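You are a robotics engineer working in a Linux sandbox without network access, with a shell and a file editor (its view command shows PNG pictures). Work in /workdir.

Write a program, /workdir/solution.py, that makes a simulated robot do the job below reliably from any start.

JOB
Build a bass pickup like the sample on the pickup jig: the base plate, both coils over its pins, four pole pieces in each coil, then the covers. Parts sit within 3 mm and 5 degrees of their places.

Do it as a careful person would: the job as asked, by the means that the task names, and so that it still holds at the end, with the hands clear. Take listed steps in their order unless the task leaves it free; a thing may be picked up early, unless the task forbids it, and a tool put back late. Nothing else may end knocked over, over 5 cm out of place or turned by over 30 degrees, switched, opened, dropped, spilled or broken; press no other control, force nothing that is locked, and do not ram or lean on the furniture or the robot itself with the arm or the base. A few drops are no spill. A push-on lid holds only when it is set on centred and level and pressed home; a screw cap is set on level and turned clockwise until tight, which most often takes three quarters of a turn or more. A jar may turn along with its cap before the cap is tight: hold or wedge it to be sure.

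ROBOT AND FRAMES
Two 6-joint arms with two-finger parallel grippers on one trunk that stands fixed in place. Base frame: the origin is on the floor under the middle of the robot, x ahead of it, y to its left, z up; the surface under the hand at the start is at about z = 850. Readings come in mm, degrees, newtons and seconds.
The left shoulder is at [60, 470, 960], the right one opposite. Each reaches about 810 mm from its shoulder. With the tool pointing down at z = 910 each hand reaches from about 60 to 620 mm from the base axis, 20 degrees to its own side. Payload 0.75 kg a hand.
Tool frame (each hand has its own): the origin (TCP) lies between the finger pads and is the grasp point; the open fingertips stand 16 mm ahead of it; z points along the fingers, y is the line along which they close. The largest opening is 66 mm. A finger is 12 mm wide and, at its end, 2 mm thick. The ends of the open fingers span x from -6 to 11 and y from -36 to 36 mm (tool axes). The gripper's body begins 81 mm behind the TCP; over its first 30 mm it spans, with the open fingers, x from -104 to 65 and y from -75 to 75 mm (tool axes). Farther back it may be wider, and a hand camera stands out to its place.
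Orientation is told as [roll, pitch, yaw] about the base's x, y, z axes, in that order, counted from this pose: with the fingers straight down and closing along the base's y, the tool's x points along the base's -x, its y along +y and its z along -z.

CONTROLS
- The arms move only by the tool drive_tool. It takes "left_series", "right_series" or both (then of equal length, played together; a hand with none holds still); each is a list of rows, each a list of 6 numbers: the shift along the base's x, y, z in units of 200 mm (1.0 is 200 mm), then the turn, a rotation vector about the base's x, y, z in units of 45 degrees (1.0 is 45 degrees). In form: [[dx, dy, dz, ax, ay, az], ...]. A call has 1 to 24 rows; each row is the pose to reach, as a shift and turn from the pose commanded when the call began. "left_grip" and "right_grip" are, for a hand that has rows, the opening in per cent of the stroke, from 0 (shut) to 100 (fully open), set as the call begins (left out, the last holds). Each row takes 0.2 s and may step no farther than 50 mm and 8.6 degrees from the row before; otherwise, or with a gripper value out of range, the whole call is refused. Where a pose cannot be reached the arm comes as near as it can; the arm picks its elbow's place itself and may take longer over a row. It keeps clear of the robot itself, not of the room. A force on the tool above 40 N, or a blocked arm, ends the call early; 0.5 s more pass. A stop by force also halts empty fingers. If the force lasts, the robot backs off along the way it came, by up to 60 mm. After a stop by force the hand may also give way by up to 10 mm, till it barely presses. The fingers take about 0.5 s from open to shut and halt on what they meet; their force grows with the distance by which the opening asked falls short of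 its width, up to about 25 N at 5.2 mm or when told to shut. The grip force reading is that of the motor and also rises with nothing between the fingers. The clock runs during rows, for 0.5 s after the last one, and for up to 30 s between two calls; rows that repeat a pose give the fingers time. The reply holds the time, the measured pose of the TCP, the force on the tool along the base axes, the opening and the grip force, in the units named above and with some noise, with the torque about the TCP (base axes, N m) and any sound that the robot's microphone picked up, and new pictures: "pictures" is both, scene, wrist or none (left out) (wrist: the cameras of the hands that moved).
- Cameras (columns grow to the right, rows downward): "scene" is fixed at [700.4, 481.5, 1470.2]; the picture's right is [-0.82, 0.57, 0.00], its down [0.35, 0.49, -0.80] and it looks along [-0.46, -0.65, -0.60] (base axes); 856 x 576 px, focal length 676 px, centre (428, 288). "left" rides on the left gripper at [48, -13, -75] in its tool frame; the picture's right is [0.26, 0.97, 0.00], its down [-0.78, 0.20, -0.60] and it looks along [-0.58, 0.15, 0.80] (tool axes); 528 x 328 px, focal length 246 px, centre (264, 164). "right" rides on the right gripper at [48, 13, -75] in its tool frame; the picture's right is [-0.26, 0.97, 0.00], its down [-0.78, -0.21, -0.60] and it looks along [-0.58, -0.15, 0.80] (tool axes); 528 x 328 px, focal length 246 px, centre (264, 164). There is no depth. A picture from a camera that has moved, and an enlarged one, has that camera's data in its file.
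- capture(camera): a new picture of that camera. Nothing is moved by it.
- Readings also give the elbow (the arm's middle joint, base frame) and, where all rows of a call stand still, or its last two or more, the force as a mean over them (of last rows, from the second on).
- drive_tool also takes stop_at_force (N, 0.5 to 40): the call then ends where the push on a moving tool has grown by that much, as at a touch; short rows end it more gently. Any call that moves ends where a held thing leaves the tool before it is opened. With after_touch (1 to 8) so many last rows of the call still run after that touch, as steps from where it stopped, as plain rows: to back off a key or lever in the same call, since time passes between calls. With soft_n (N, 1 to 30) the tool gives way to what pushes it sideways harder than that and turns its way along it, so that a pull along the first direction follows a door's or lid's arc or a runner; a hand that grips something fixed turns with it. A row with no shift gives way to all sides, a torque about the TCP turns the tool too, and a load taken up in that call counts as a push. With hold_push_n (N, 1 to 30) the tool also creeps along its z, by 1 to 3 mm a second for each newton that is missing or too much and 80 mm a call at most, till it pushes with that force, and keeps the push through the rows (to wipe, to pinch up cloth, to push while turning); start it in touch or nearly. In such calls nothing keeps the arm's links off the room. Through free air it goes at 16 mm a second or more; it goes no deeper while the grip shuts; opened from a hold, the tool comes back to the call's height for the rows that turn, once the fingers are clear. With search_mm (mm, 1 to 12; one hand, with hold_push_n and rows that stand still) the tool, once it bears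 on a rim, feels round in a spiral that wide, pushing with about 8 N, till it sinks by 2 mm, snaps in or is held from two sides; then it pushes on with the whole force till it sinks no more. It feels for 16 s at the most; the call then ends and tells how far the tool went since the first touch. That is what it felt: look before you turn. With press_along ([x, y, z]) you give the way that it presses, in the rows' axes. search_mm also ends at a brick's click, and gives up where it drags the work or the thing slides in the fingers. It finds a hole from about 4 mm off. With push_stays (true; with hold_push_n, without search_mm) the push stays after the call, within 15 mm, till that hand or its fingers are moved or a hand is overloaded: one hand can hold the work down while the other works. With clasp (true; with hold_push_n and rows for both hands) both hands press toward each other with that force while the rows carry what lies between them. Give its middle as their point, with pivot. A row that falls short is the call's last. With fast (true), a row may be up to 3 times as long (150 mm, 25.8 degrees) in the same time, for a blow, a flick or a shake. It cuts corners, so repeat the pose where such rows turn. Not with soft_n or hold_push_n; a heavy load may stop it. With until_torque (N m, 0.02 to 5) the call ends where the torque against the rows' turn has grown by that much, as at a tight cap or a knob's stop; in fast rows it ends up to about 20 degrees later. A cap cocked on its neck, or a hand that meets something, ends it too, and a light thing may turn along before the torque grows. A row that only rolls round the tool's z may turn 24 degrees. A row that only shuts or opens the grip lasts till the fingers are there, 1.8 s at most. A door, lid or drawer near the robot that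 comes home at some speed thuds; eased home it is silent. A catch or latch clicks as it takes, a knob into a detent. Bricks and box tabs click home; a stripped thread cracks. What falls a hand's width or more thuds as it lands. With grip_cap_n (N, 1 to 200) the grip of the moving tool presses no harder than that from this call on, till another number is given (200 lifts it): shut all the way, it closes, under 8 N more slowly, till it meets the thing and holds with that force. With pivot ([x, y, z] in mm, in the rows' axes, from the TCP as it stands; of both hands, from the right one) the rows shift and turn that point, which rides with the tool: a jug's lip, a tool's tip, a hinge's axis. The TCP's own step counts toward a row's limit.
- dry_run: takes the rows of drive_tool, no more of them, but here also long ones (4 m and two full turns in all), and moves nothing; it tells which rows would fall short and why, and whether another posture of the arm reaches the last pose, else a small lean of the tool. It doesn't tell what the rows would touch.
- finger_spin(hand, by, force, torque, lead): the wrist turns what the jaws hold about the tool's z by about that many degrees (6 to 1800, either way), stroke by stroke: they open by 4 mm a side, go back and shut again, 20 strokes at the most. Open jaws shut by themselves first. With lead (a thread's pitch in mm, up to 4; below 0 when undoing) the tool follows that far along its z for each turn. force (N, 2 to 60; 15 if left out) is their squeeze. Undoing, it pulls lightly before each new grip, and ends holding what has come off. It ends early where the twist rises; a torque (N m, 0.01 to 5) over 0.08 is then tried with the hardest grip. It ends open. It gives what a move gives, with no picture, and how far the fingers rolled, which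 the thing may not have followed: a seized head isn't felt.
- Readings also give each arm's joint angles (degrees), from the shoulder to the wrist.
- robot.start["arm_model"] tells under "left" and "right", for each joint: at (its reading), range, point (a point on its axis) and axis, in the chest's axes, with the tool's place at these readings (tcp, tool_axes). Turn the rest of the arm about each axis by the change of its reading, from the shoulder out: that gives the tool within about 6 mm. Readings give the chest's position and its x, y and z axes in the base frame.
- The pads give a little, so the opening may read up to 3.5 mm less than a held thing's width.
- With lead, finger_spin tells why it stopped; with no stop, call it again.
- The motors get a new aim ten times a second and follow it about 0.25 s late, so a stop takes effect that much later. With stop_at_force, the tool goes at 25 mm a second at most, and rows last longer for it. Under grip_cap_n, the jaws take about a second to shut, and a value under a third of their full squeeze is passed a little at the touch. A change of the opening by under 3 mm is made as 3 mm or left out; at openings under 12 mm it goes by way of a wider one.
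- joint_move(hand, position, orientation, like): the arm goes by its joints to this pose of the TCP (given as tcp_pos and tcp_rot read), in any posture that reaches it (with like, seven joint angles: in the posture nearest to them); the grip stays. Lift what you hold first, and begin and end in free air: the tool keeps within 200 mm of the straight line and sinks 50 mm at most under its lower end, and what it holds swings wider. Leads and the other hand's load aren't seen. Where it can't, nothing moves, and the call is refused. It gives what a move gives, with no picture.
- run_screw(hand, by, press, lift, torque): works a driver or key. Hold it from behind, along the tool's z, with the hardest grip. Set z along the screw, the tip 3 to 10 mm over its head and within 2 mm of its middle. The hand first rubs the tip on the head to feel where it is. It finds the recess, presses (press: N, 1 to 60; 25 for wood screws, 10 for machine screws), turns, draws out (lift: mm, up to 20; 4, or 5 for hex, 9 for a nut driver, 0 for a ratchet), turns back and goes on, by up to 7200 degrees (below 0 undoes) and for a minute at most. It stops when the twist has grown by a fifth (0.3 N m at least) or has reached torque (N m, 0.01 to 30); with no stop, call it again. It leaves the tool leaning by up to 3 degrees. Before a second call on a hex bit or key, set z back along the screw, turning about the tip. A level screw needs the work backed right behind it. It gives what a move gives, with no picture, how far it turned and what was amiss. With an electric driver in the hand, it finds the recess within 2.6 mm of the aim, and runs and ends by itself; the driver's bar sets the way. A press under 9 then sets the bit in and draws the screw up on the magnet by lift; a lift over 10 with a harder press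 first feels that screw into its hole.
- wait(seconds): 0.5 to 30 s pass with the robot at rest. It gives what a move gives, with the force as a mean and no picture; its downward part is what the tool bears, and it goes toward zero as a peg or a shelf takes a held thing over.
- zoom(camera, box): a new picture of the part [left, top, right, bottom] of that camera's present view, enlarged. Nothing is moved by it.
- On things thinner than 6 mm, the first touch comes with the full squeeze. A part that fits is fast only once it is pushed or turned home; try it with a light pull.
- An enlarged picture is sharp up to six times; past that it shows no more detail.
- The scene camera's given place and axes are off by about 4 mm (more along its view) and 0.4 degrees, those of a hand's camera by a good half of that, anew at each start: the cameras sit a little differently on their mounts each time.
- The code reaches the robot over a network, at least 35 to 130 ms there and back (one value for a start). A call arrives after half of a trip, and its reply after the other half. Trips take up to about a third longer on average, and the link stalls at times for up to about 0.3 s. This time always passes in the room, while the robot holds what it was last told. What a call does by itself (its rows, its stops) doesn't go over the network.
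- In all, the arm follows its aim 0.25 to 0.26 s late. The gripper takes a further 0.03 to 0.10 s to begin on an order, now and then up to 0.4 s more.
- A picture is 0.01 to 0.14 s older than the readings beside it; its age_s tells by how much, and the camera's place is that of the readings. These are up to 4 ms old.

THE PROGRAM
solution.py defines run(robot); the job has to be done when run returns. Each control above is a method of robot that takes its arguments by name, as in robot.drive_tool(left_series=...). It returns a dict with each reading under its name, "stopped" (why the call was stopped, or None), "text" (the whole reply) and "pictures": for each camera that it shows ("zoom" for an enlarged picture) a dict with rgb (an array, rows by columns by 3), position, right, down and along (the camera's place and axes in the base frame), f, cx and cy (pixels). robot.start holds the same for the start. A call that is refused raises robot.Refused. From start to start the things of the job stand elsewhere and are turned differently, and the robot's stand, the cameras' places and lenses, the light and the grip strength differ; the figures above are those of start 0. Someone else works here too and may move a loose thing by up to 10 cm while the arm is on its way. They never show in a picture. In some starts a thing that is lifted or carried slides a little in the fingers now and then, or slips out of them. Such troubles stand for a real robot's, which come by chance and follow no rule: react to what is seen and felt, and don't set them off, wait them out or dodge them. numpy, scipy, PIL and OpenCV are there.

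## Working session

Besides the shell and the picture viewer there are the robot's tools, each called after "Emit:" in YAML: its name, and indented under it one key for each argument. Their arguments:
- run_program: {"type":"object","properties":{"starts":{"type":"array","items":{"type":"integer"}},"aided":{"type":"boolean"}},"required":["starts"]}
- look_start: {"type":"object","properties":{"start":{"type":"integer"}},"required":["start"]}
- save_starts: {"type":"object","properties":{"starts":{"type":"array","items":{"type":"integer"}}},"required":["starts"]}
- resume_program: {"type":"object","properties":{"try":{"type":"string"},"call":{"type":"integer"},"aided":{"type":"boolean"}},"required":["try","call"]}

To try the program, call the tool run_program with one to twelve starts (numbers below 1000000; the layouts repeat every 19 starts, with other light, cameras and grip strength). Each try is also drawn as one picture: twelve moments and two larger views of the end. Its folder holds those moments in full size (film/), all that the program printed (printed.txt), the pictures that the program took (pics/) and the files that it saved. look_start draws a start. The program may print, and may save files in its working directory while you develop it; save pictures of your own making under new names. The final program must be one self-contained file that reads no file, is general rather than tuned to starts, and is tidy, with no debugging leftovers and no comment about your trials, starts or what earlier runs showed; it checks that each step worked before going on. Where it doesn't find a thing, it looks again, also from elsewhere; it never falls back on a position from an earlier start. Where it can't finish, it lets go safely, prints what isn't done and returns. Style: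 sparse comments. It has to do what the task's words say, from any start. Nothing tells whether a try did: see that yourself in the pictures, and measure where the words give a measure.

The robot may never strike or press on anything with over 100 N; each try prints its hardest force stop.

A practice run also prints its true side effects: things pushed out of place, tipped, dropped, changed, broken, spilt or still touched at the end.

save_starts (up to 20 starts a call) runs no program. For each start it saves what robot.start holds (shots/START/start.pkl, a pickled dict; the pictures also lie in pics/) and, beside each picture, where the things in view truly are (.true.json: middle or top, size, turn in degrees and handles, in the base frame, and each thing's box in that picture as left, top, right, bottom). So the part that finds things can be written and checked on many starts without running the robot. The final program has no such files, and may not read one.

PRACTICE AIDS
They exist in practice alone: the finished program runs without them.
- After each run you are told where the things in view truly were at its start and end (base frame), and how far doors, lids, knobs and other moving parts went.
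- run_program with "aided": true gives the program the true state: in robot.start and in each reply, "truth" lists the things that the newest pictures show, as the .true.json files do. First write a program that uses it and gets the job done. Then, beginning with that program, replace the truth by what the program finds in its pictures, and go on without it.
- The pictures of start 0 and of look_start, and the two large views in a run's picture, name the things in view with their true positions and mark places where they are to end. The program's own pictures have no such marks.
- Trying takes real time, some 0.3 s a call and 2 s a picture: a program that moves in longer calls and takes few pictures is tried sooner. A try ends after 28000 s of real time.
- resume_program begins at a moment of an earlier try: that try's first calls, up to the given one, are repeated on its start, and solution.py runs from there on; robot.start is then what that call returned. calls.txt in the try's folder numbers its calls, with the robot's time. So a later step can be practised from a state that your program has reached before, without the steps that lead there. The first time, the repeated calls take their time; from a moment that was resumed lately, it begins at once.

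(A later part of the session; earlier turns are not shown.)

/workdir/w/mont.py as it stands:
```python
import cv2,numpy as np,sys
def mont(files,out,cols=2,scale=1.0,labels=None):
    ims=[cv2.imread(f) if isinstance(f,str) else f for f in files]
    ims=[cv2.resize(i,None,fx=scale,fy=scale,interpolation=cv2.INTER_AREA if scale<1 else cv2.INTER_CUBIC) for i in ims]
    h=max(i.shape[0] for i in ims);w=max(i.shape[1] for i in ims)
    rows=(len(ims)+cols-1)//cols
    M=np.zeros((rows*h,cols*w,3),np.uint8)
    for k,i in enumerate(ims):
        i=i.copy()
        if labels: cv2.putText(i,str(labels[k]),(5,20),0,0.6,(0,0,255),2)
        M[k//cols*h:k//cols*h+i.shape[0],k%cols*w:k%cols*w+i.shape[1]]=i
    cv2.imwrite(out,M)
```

View /workdir/w/m0.png

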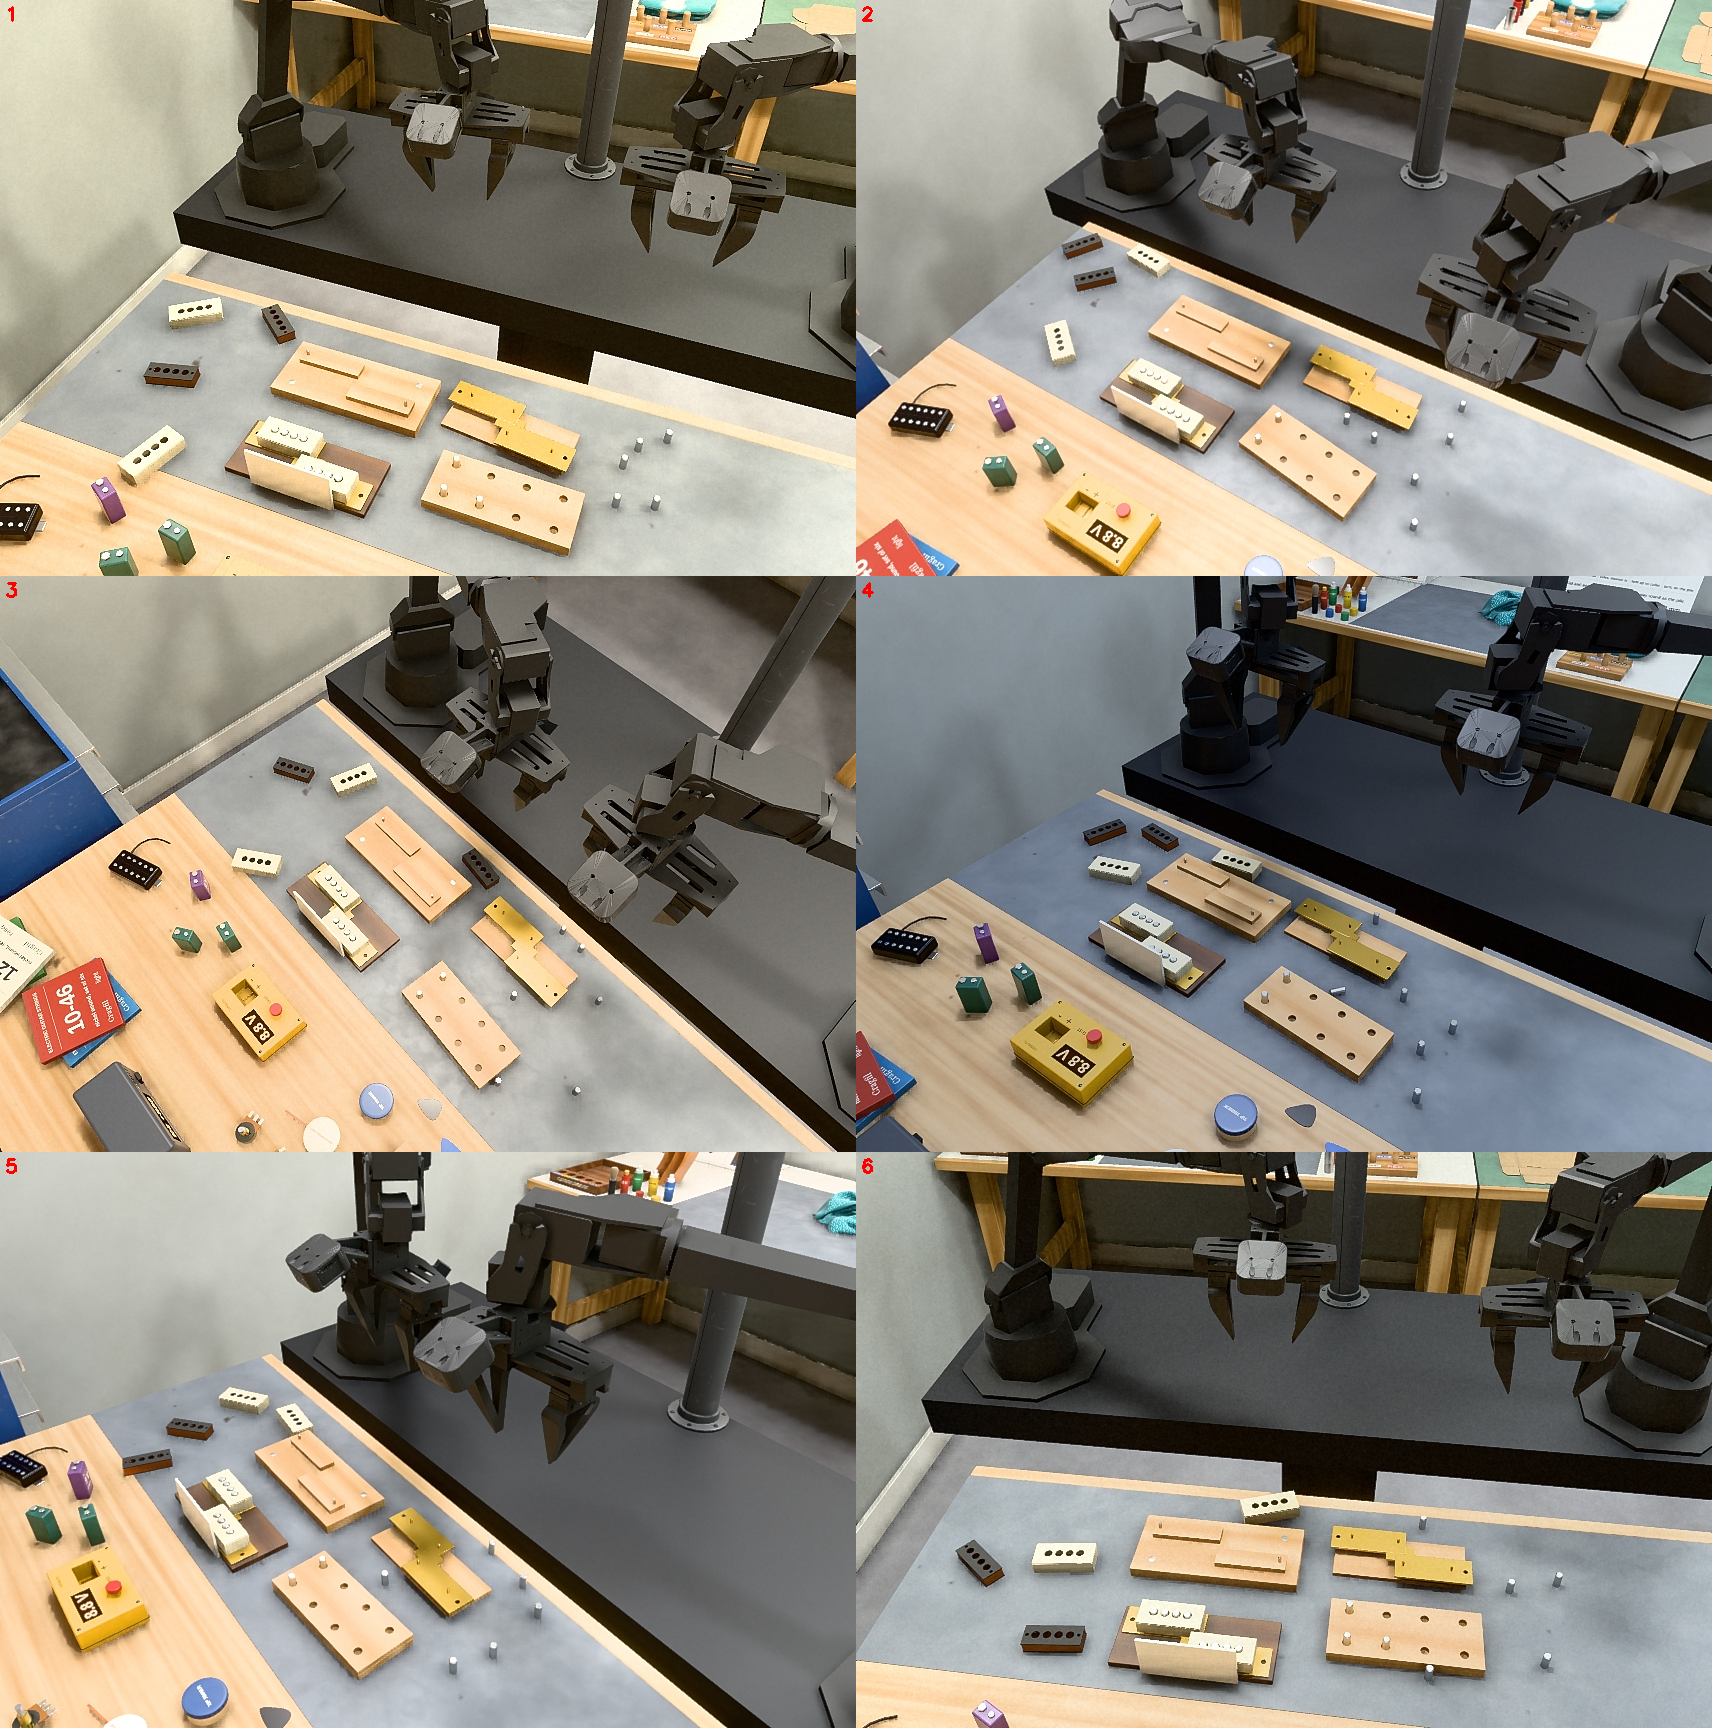

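View /workdir/w/m1.png

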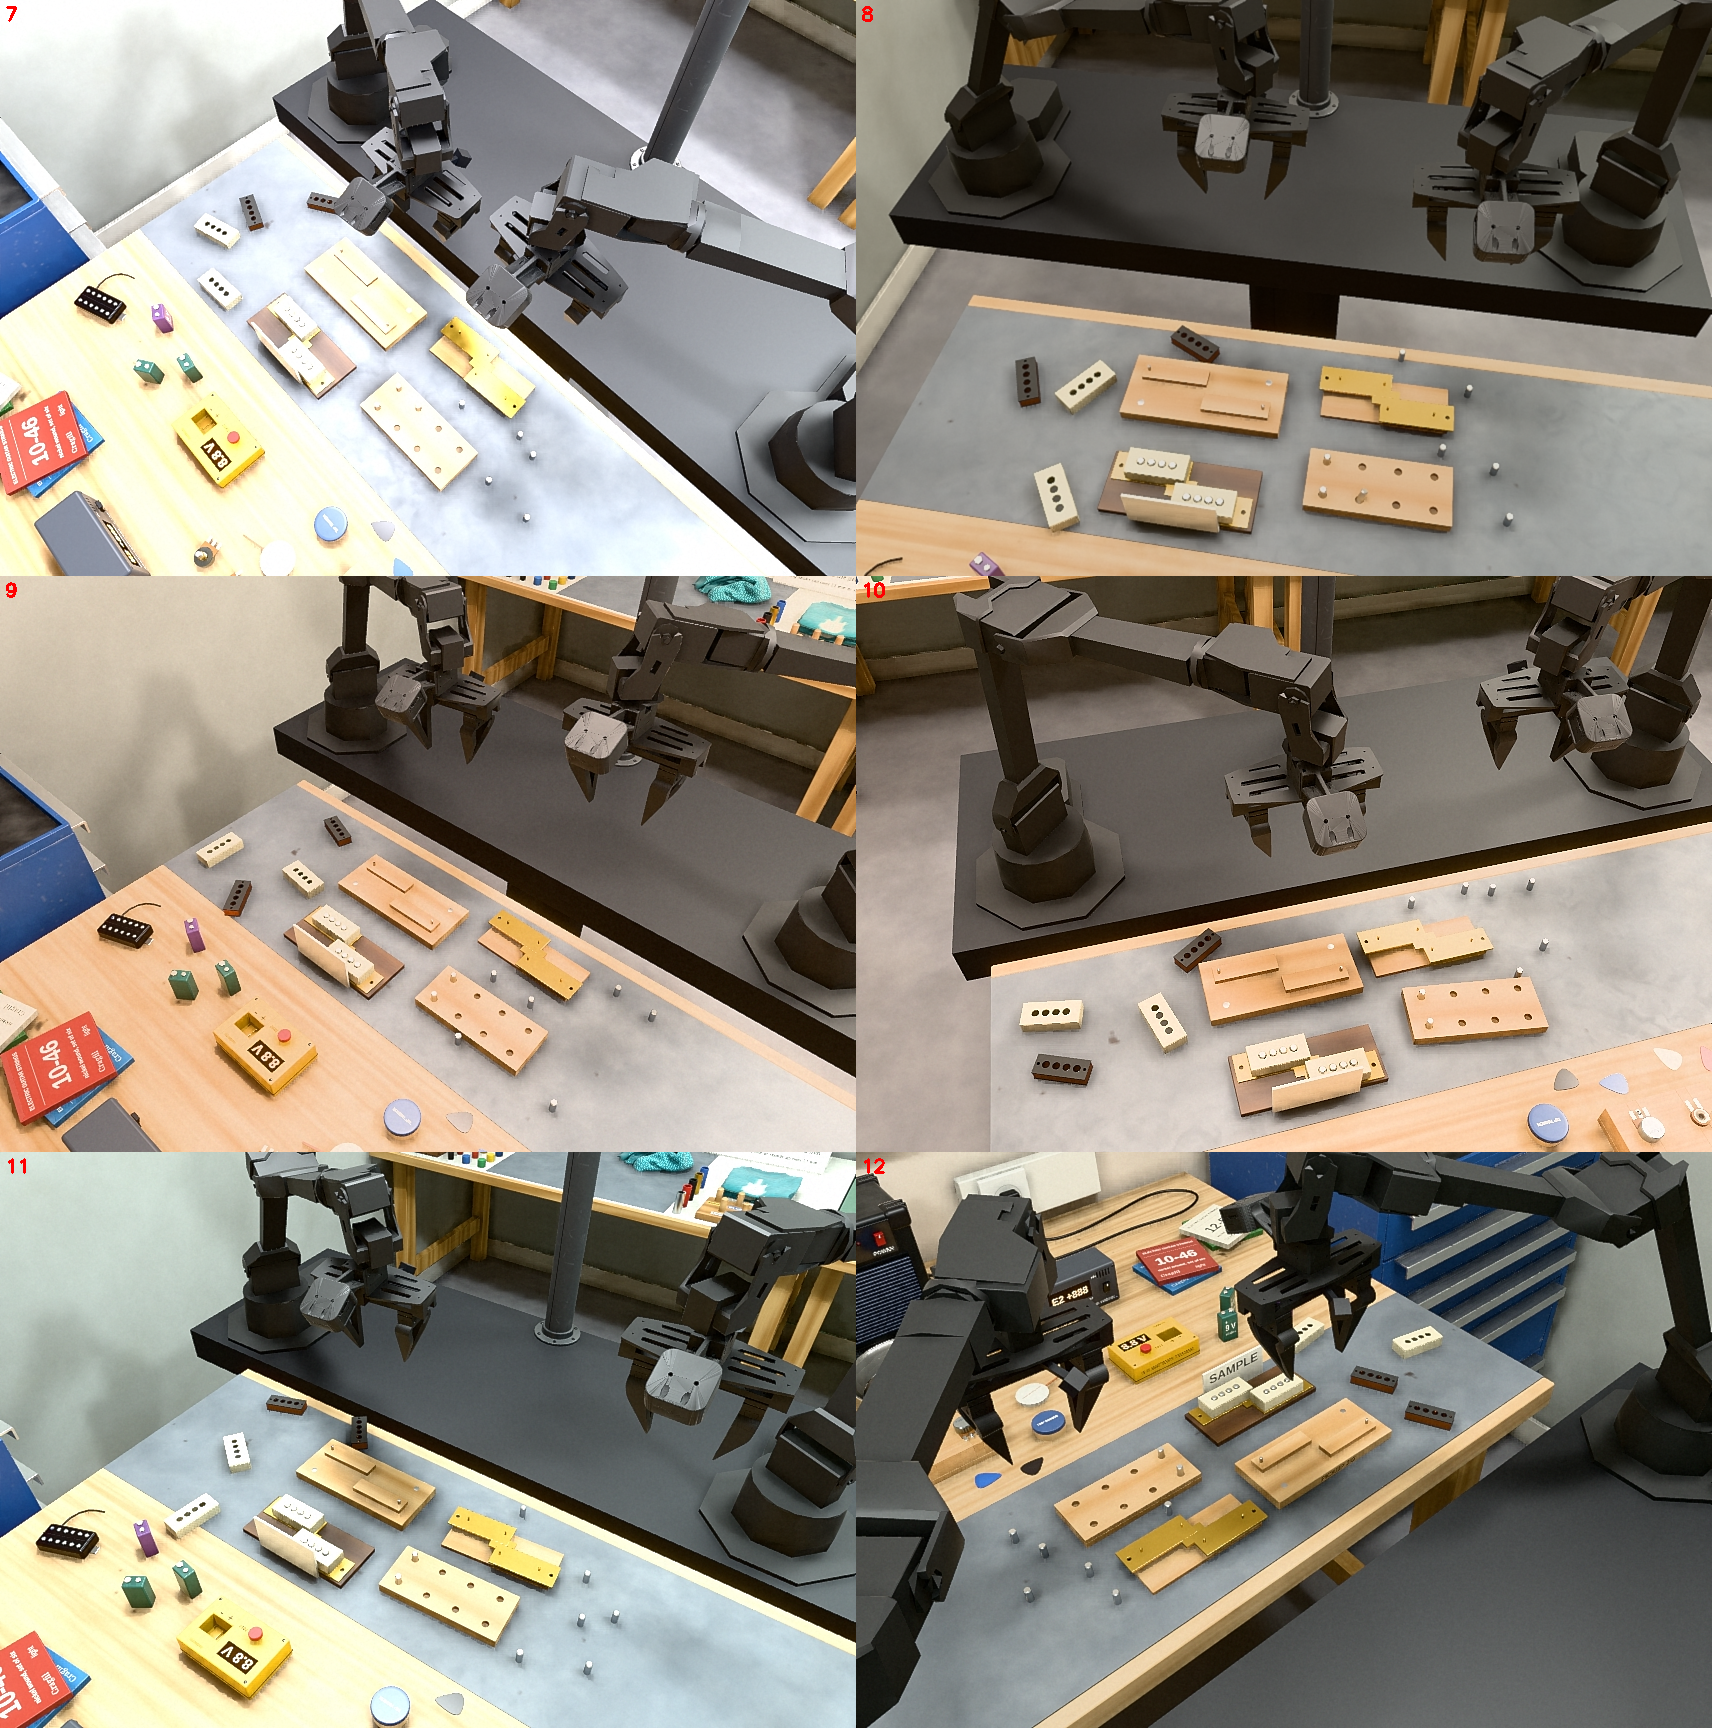

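View /workdir/w/m2.png

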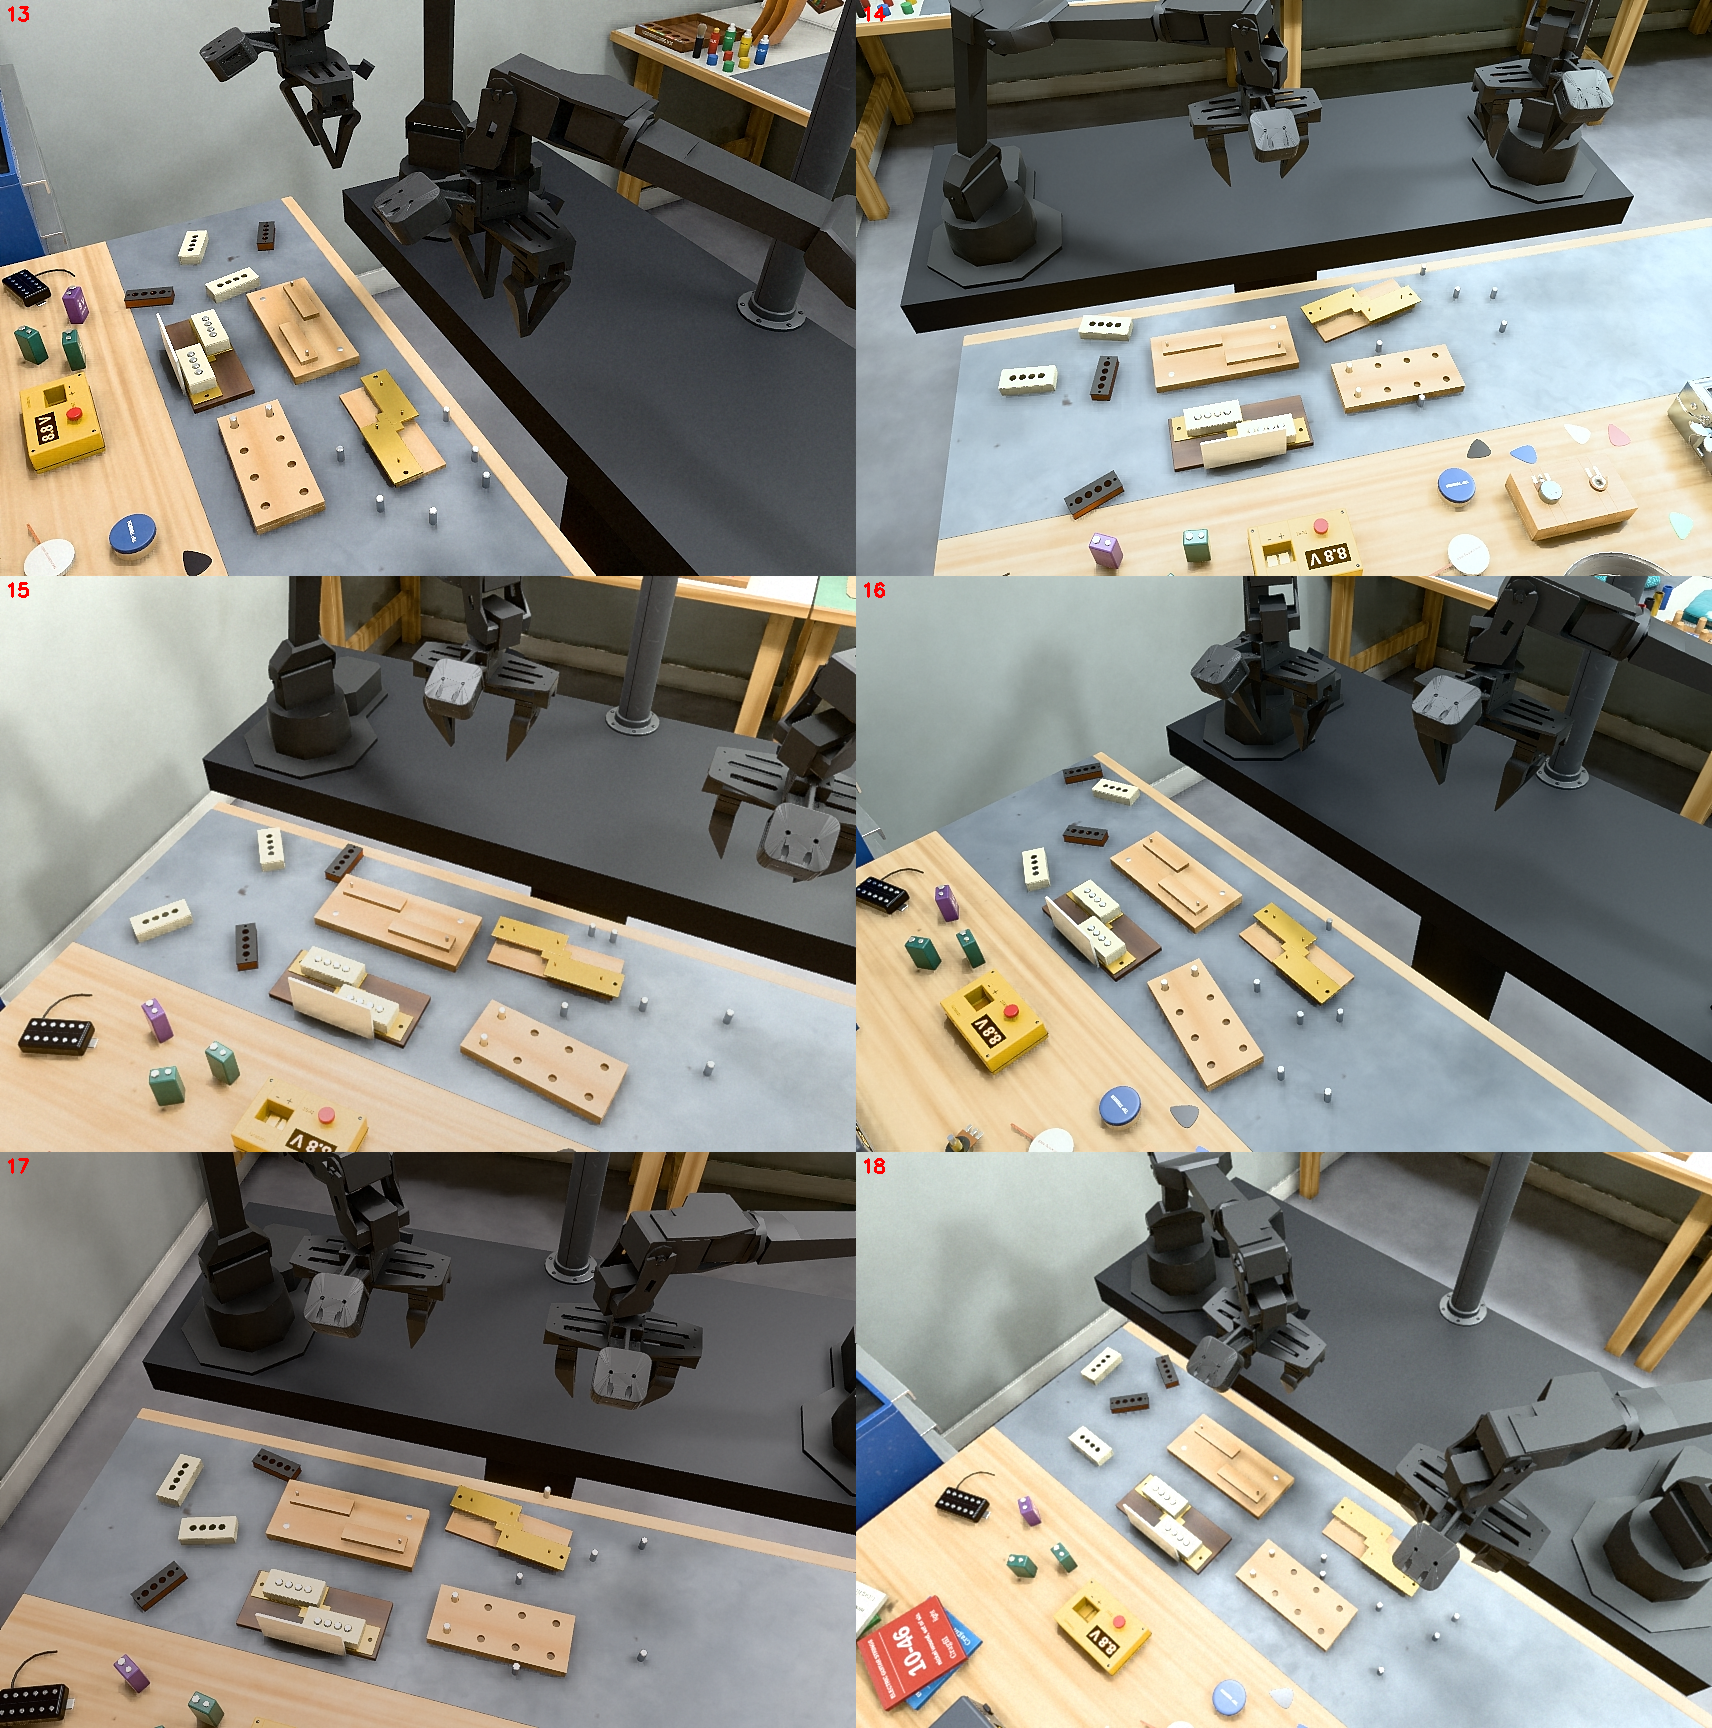

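```bash
cd /workdir; cat > solution.py <<'E'
import numpy as np, pickle, time
from scipy.spatial.transform import Rotation as Rot

def proj(p, X):
    d = np.asarray(X, float) - p['position']
    z = d @ p['along']
    return np.array([p['cx'] + p['f'] * (d @ p['right']) / z, p['cy'] + p['f'] * (d @ p['down']) / z])

def run(robot):
    s = robot.start
    print(s['truth'])
    T = {}
    things = s['truth'] if isinstance(s['truth'], list) else s['truth']['things']
    for t in things: T.setdefault(t['name'], []).append(t)
    sc = s['pictures']['scene']
    sam = np.array(T['sample pickup'][0]['centre'])
    jig = sam + [-130, 15, -10]
    for X in [jig, T['base plate'][0]['centre'], sam, T['pickup coil'][0]['centre'], T['pickup cover'][0]['centre'], T['pole piece holder'][0]['centre']]:
        u, v = proj(sc, X)
        r = robot.zoom(camera='scene', box=[int(u - 90), int(v - 60), int(u + 90), int(v + 60)])
        print({k: (x if k != 'rgb' else x.shape) for k, x in r['pictures']['zoom'].items()})
    print(r['text'], r.keys())
    cmd = {h: np.array(s[h + '_tcp_pos']) for h in ('left', 'right')}
    def go(h, P, grip=None, pics='wrist'):
        d = np.array(P) - cmd[h]
        n = max(1, int(np.ceil(np.linalg.norm(d) / 40)))
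        rows = [list(d * (i + 1) / n / 200) + [0, 0, 0] for i in range(n)]
        rows += [rows[-1]]
        kw = {h + '_series': rows}
        if grip is not None: kw[h + '_grip'] = grip
        r = robot.drive_tool(pictures=pics, **kw)
        cmd[h] = np.array(P, float)
        print('go', h, P, r['t'], r[h + '_tcp_pos'], r[h + '_tcp_rot'], r[h + '_force'], r[h+'_grip_width'], r['stopped'])
        return r
    r = go('right', [jig[0] + 40, jig[1], 930])
    print(r['text'])
    robot.zoom(camera='right', box=[132, 0, 396, 164])
    r = go('right', [sam[0] + 10, sam[1], 950])
    robot.zoom(camera='right', box=[132, 0, 396, 164])
    for n in ('pickup coil', 'pickup cover'):
        c = T[n][0]['centre']
        go('right', [c[0], c[1], 950], pics='none')
        go('right', [c[0], c[1], 905])
        robot.zoom(camera='right', box=[176, 20, 352, 130])
    go('right', [c[0], c[1], 960], grip=0)
    robot.zoom(camera='right', box=[198, 90, 330, 172])
    go('right', [c[0], c[1], 960], grip=15)
    robot.zoom(camera='right', box=[198, 90, 330, 172])
    c = T['base plate'][0]['centre']
    go('left', [c[0] + 40, c[1], 930])
    robot.zoom(camera='left', box=[132, 0, 396, 164])
    c = T['pole piece holder'][0]['centre']
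    go('left', [c[0], c[1] - 40, 920])
    robot.zoom(camera='left', box=[132, 0, 396, 164])
    robot.capture(camera='scene')
E
```

```text
(no output)
```

Emit:
run_program:
  starts: [8]
  aided: true

```text
start 8: the program ran to its end; ended at 16 s after 25 calls; force stops 0; side effects: none; picture: runs/002_start8/film.png
truly, at the start (base frame, mm): base plate middle [410.0, 165.0, 867.0], turned -90.0 degrees; pickup coil middle [363.0, -80.0, 857.0], turned 63.0 degrees; pickup cover middle [590.0, -182.0, 858.0], turned -146.0 degrees; pole piece middle [543.0, 147.0, 868.0], turned -43.0 degrees; pole piece middle [382.0, 264.0, 859.0], turned -3.0 degrees; pole piece middle [541.0, 305.0, 859.0], turned 105.0 degrees; pole piece middle [505.0, 105.0, 867.0], turned -90.0 degrees; pickup coil middle [449.0, -270.0, 857.0], turned -155.0 degrees; pickup cover middle [446.0, -196.0, 858.0], turned 145.0 degrees; pole piece middle [483.0, 292.0, 859.0], turned 45.0 degrees; pole piece middle [468.0, 233.0, 859.0], turned 165.0 degrees; pole piece middle [341.0, 181.0, 859.0], turned -148.0 degrees; pole piece middle [545.0, 105.0, 867.0], turned -90.0 degrees; plate rest middle [410.0, 165.0, 856.0], turned -90.0 degrees; pole piece holder middle [525.0, 165.0, 857.0], turned -90.0 degrees; sample pickup middle [561.0, -50.0, 877.0], turned -90.0 degrees
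truly, at the end (base frame, mm): base plate middle [410.0, 165.0, 867.0], turned -90.0 degrees; pickup coil middle [363.0, -80.0, 857.0], turned 63.0 degrees; pickup cover middle [590.0, -182.0, 858.0], turned -146.0 degrees; pole piece middle [543.0, 147.0, 868.0], turned -43.0 degrees; pole piece middle [382.0, 264.0, 859.0], turned -3.0 degrees; pole piece middle [541.0, 305.0, 859.0], turned 105.0 degrees; pole piece middle [505.0, 105.0, 867.0], turned -90.0 degrees; pickup coil middle [449.0, -270.0, 857.0], turned -155.0 degrees; pickup cover middle [446.0, -196.0, 858.0], turned 145.0 degrees; pole piece middle [483.0, 292.0, 859.0], turned 45.0 degrees; pole piece middle [468.0, 233.0, 859.0], turned 165.0 degrees; pole piece middle [545.0, 105.0, 867.0], turned -90.0 degrees; pole piece holder middle [525.0, 165.0, 857.0], turned -90.0 degrees; plate rest middle [410.0, 165.0, 856.0], turned -90.0 degrees; guitar pick middle [646.0, 227.0, 851.0], turned 21.0 degrees; tip tinner tin lid middle [690.0, 180.0, 865.0], turned -90.0 degrees
.1506,  0.9886,  0.    ]), 'down': array([ 0.7435,  0.1133, -0.6591]), 'along': array([-0.6516, -0.0993, -0.7521]), 'f': 3645.4, 'cx': 1488.5, 'cy': -696.4, 'age_s': 0.127, 'rgb': (576, 856, 3)}
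{'position': array([ 934.5,  118.9, 1645.4]), 'right': array([-0.1506,  0.9886,  0.    ]), 'down': array([ 0.7435,  0.1133, -0.6591]), 'along': array([-0.6516, -0.0993, -0.7521]), 'f': 3645.4, 'cx': -28.5, 'cy': -648.8, 'age_s': 0.093, 'rgb': (576, 856, 3)}
4.76 times; it has an f, cx and cy of its own dict_keys(['stopped', 'text', '4.76 times; it has an f, cx and cy of its own', 'truth', 'pictures'])
go right [np.float64(471.0), np.float64(-35.0), 930] 2.3 [425.5, -38.0, 964.2] [-0.6, 0.8, 0.1] [-5.7, -5.8, -1.1] 66.1 None
t: 2.3
left_tcp_pos: [347.3, 232.2, 1068.7]
left_tcp_rot: [0.5, 0.7, -0.1]
left_force: [1.2, -1.4, 0.6]
left_torque: [0.07, 0.03, 0.0]
left_grip_width: 66.1
left_grip_force: 0.1
left_joint angles: [39.5, 3.2, 0.0, 84.5, 0.1, 93.2, 39.4]
left_elbow: [119.1, 421.8, 1256.1]
right_tcp_pos: [425.5, -38.0, 964.2]
right_tcp_rot: [-0.6, 0.8, 0.1]
right_force: [-5.7, -5.8, -1.1]
right_torque: [0.09, -0.04, -0.02]
right_grip_width: 66.1
right_grip_force: 0.1
right_joint angles: [49.7, 55.6, 0.0, 18.2, 0.2, 107.1, 49.6]
right_elbow: [242.0, -256.0, 1079.9]
right hand out of reach, approached as far as the arm can: row 5 (row 5: the arm is stretched; short by 18.0 mm and 0.0 degrees)
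right joints allow a turn about the tool's z of: [120.0, -220.0]
chest position: [0.1, -0.1, 960.0]
chest axes: [[1.0, 0.0, 0.0], [0.0, 1.0, 0.0], [0.0, 0.0, 1.0]]
go right [np.float64(571.0), np.float64(-50.0), 950] 3.2 [425.8, -37.6, 964.9] [-0.5, 0.7, 0.3] [-3.5, -4.2, 0.0] 66.1 None
go right [363.0, -80.0, 950] 5.5 [217.9, -66.3, 960.9] [-1.5, 0.6, 0.6] [3.8, 7.5, 0.3] 66.1 None
go right [363.0, -80.0, 905] 6.7 [218.1, -67.1, 925.7] [-0.1, 0.0, 0.5] [0.1, 2.0, 2.9] 66.1 None
go right [590.0, -182.0, 950] 9.0 [442.1, -174.9, 964.0] [-0.3, 0.8, 0.1] [-6.1, -4.7, -1.2] 66.1 None
go right [590.0, -182.0, 905] 10.2 [444.1, -173.3, 925.6] [0.1, 0.3, 0.2] [0.1, 1.2, 2.2] 66.1 None
go right [590.0, -182.0, 960] 11.4 [445.6, -172.3, 965.5] [-0.8, 1.4, 0.2] [-2.2, -1.4, -2.3] 0.0 None
go right [590.0, -182.0, 960] 12.7 [445.3, -172.2, 967.3] [-0.8, 1.5, 0.2] [-2.8, -3.5, -2.2] 10.1 None
go left [450.0, 165.0, 930] 14.6 [444.9, 165.9, 928.2] [0.7, 1.1, -0.2] [-5.8, 4.6, -0.9] 66.1 None
go left [525.0, 125.0, 920] 16.2 [523.5, 123.1, 916.6] [0.3, 0.6, -0.2] [-8.4, 6.4, -0.9] 66.1 None
```

```bash
cd /workdir; ls; ls -R tries* runs* 2>/dev/null | head -80
```

```text
pics
runs
shots
solution.py
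start0
w
runs:
002_start8

runs/002_start8:
calls.txt
film
film.png
pics
printed.txt
solution.py

runs/002_start8/film:
00_0s.png
01_0s.png
02_5s.png
03_5s.png
04_5s.png
05_11s.png
06_11s.png
07_16s.png
08_16s.png
09_16s.png
10_16s.png
11_16s.png

runs/002_start8/pics:
000_left.json
000_left.png
000_right.json
000_right.png
000_scene.json
000_scene.png
001_zoom.json
001_zoom.png
002_zoom.json
002_zoom.png
003_zoom.json
003_zoom.png
004_zoom.json
004_zoom.png
005_zoom.json
005_zoom.png
006_zoom.json
006_zoom.png
007_right.json
007_right.png
008_zoom.json
008_zoom.png
009_right.json
009_right.png
010_zoom.json
010_zoom.png
013_right.json
013_right.png
014_zoom.json
014_zoom.png
016_right.json
016_right.png
017_zoom.json
017_zoom.png
018_right.json
018_right.png
020_zoom.json
020_zoom.png
021_right.json
021_right.png
022_zoom.json
022_zoom.png
023_left.json
023_left.png
024_zoom.json
024_zoom.png
025_left.json
025_left.png
026_zoom.json
026_zoom.png
027_scene.json
027_scene.png
```

```bash
cd /workdir/w; python3 -c "
from mont import *
d='../runs/002_start8/pics/'
mont([d+f'00{i}_zoom.png' for i in range(1,7)],'m0.png',2,1.0)
mont([d+f for f in ['007_right.png','008_zoom.png','014_zoom.png','018_right.png','020_zoom.png','022_zoom.png','023_left.png','024_zoom.png','026_zoom.png']],'m1.png',3,1.0)
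"; cat ../runs/002_start8/calls.txt | head -30; head -c 1500 ../runs/002_start8/printed.txt; cat ../runs/002_start8/pics/008_zoom.json
```

```text
1 0.1 s zoom
2 0.2 s zoom
3 0.3 s zoom
4 0.5 s zoom
5 0.6 s zoom
6 0.7 s zoom
7 2.3 s drive_tool
8 2.4 s zoom
9 3.2 s drive_tool
10 3.3 s zoom
11 5.5 s drive_tool
12 6.7 s drive_tool
13 6.8 s zoom
14 9.0 s drive_tool
15 10.2 s drive_tool
16 10.2 s zoom
17 11.4 s drive_tool
18 11.6 s zoom
19 12.7 s drive_tool
20 12.8 s zoom
21 14.6 s drive_tool
22 14.7 s zoom
23 16.2 s drive_tool
24 16.3 s zoom
25 16.4 s capture
[{'name': 'base plate', 'centre': [410.0, 165.0, 867.0], 'size': [161.0, 68.0, 9.0], 'yaw': -90.0, 'tilt': 0, 'foot_top_z': [863.0, 872.0]}, {'name': 'pickup coil', 'centre': [363.0, -80.0, 857.0], 'size': [62.0, 24.0, 14.0], 'yaw': 63.0, 'tilt': 0, 'foot_top_z': [850.0, 864.0]}, {'name': 'pickup cover', 'centre': [590.0, -182.0, 858.0], 'size': [68.0, 30.0, 17.0], 'yaw': -146.0, 'tilt': 0, 'foot_top_z': [850.0, 867.0]}, {'name': 'pole piece', 'centre': [543.0, 147.0, 868.0], 'size': [8.0, 8.0, 19.0], 'yaw': -43.0, 'tilt': 28, 'foot_top_z': [857.0, 878.0]}, {'name': 'pole piece', 'centre': [382.0, 264.0, 859.0], 'size': [8.0, 8.0, 19.0], 'yaw': -3.0, 'tilt': 0, 'foot_top_z': [850.0, 869.0]}, {'name': 'pole piece', 'centre': [541.0, 305.0, 859.0], 'size': [8.0, 8.0, 19.0], 'yaw': 105.0, 'tilt': 0, 'foot_top_z': [850.0, 869.0]}, {'name': 'pole piece', 'centre': [505.0, 105.0, 867.0], 'size': [8.0, 8.0, 19.0], 'yaw': -90.0, 'tilt': 0, 'foot_top_z': [858.0, 877.0]}, {'name': 'pickup coil', 'centre': [449.0, -270.0, 857.0], 'size': [62.0, 24.0, 14.0], 'yaw': -155.0, 'tilt': 0, 'foot_top_z': [850.0, 864.0]}, {'name': 'pickup cover', 'centre': [446.0, -196.0, 858.0], 'size': [68.0, 30.0, 17.0], 'yaw': 145.0, 'tilt': 0, 'foot_top_z':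 [850.0, 867.0]}, {'name': 'pole piece', 'centre': [483.0, 292.0, 859.0], 'size': [8.0, 8.0, 19.0], 'yaw': 45.0, 'tilt': 0, 'foot_top_z': [850.0, 869.0]}, {'name': 'pole piece', 'centre': [468.0, 233.0, 859.0], 'size': [8.0, 8.0, 19.0], 'yaw': 165.0, 'til{"position": [378.8, -24.8, 1040.7], "right": [0.2536, 0.9672, -0.0125], "down": [0.7828, -0.1977, 0.59], "along": [0.5682, -0.1594, -0.8073], "f": 492.6, "cx": 264.0, "cy": 328.0, "age_s": 0.053}
```

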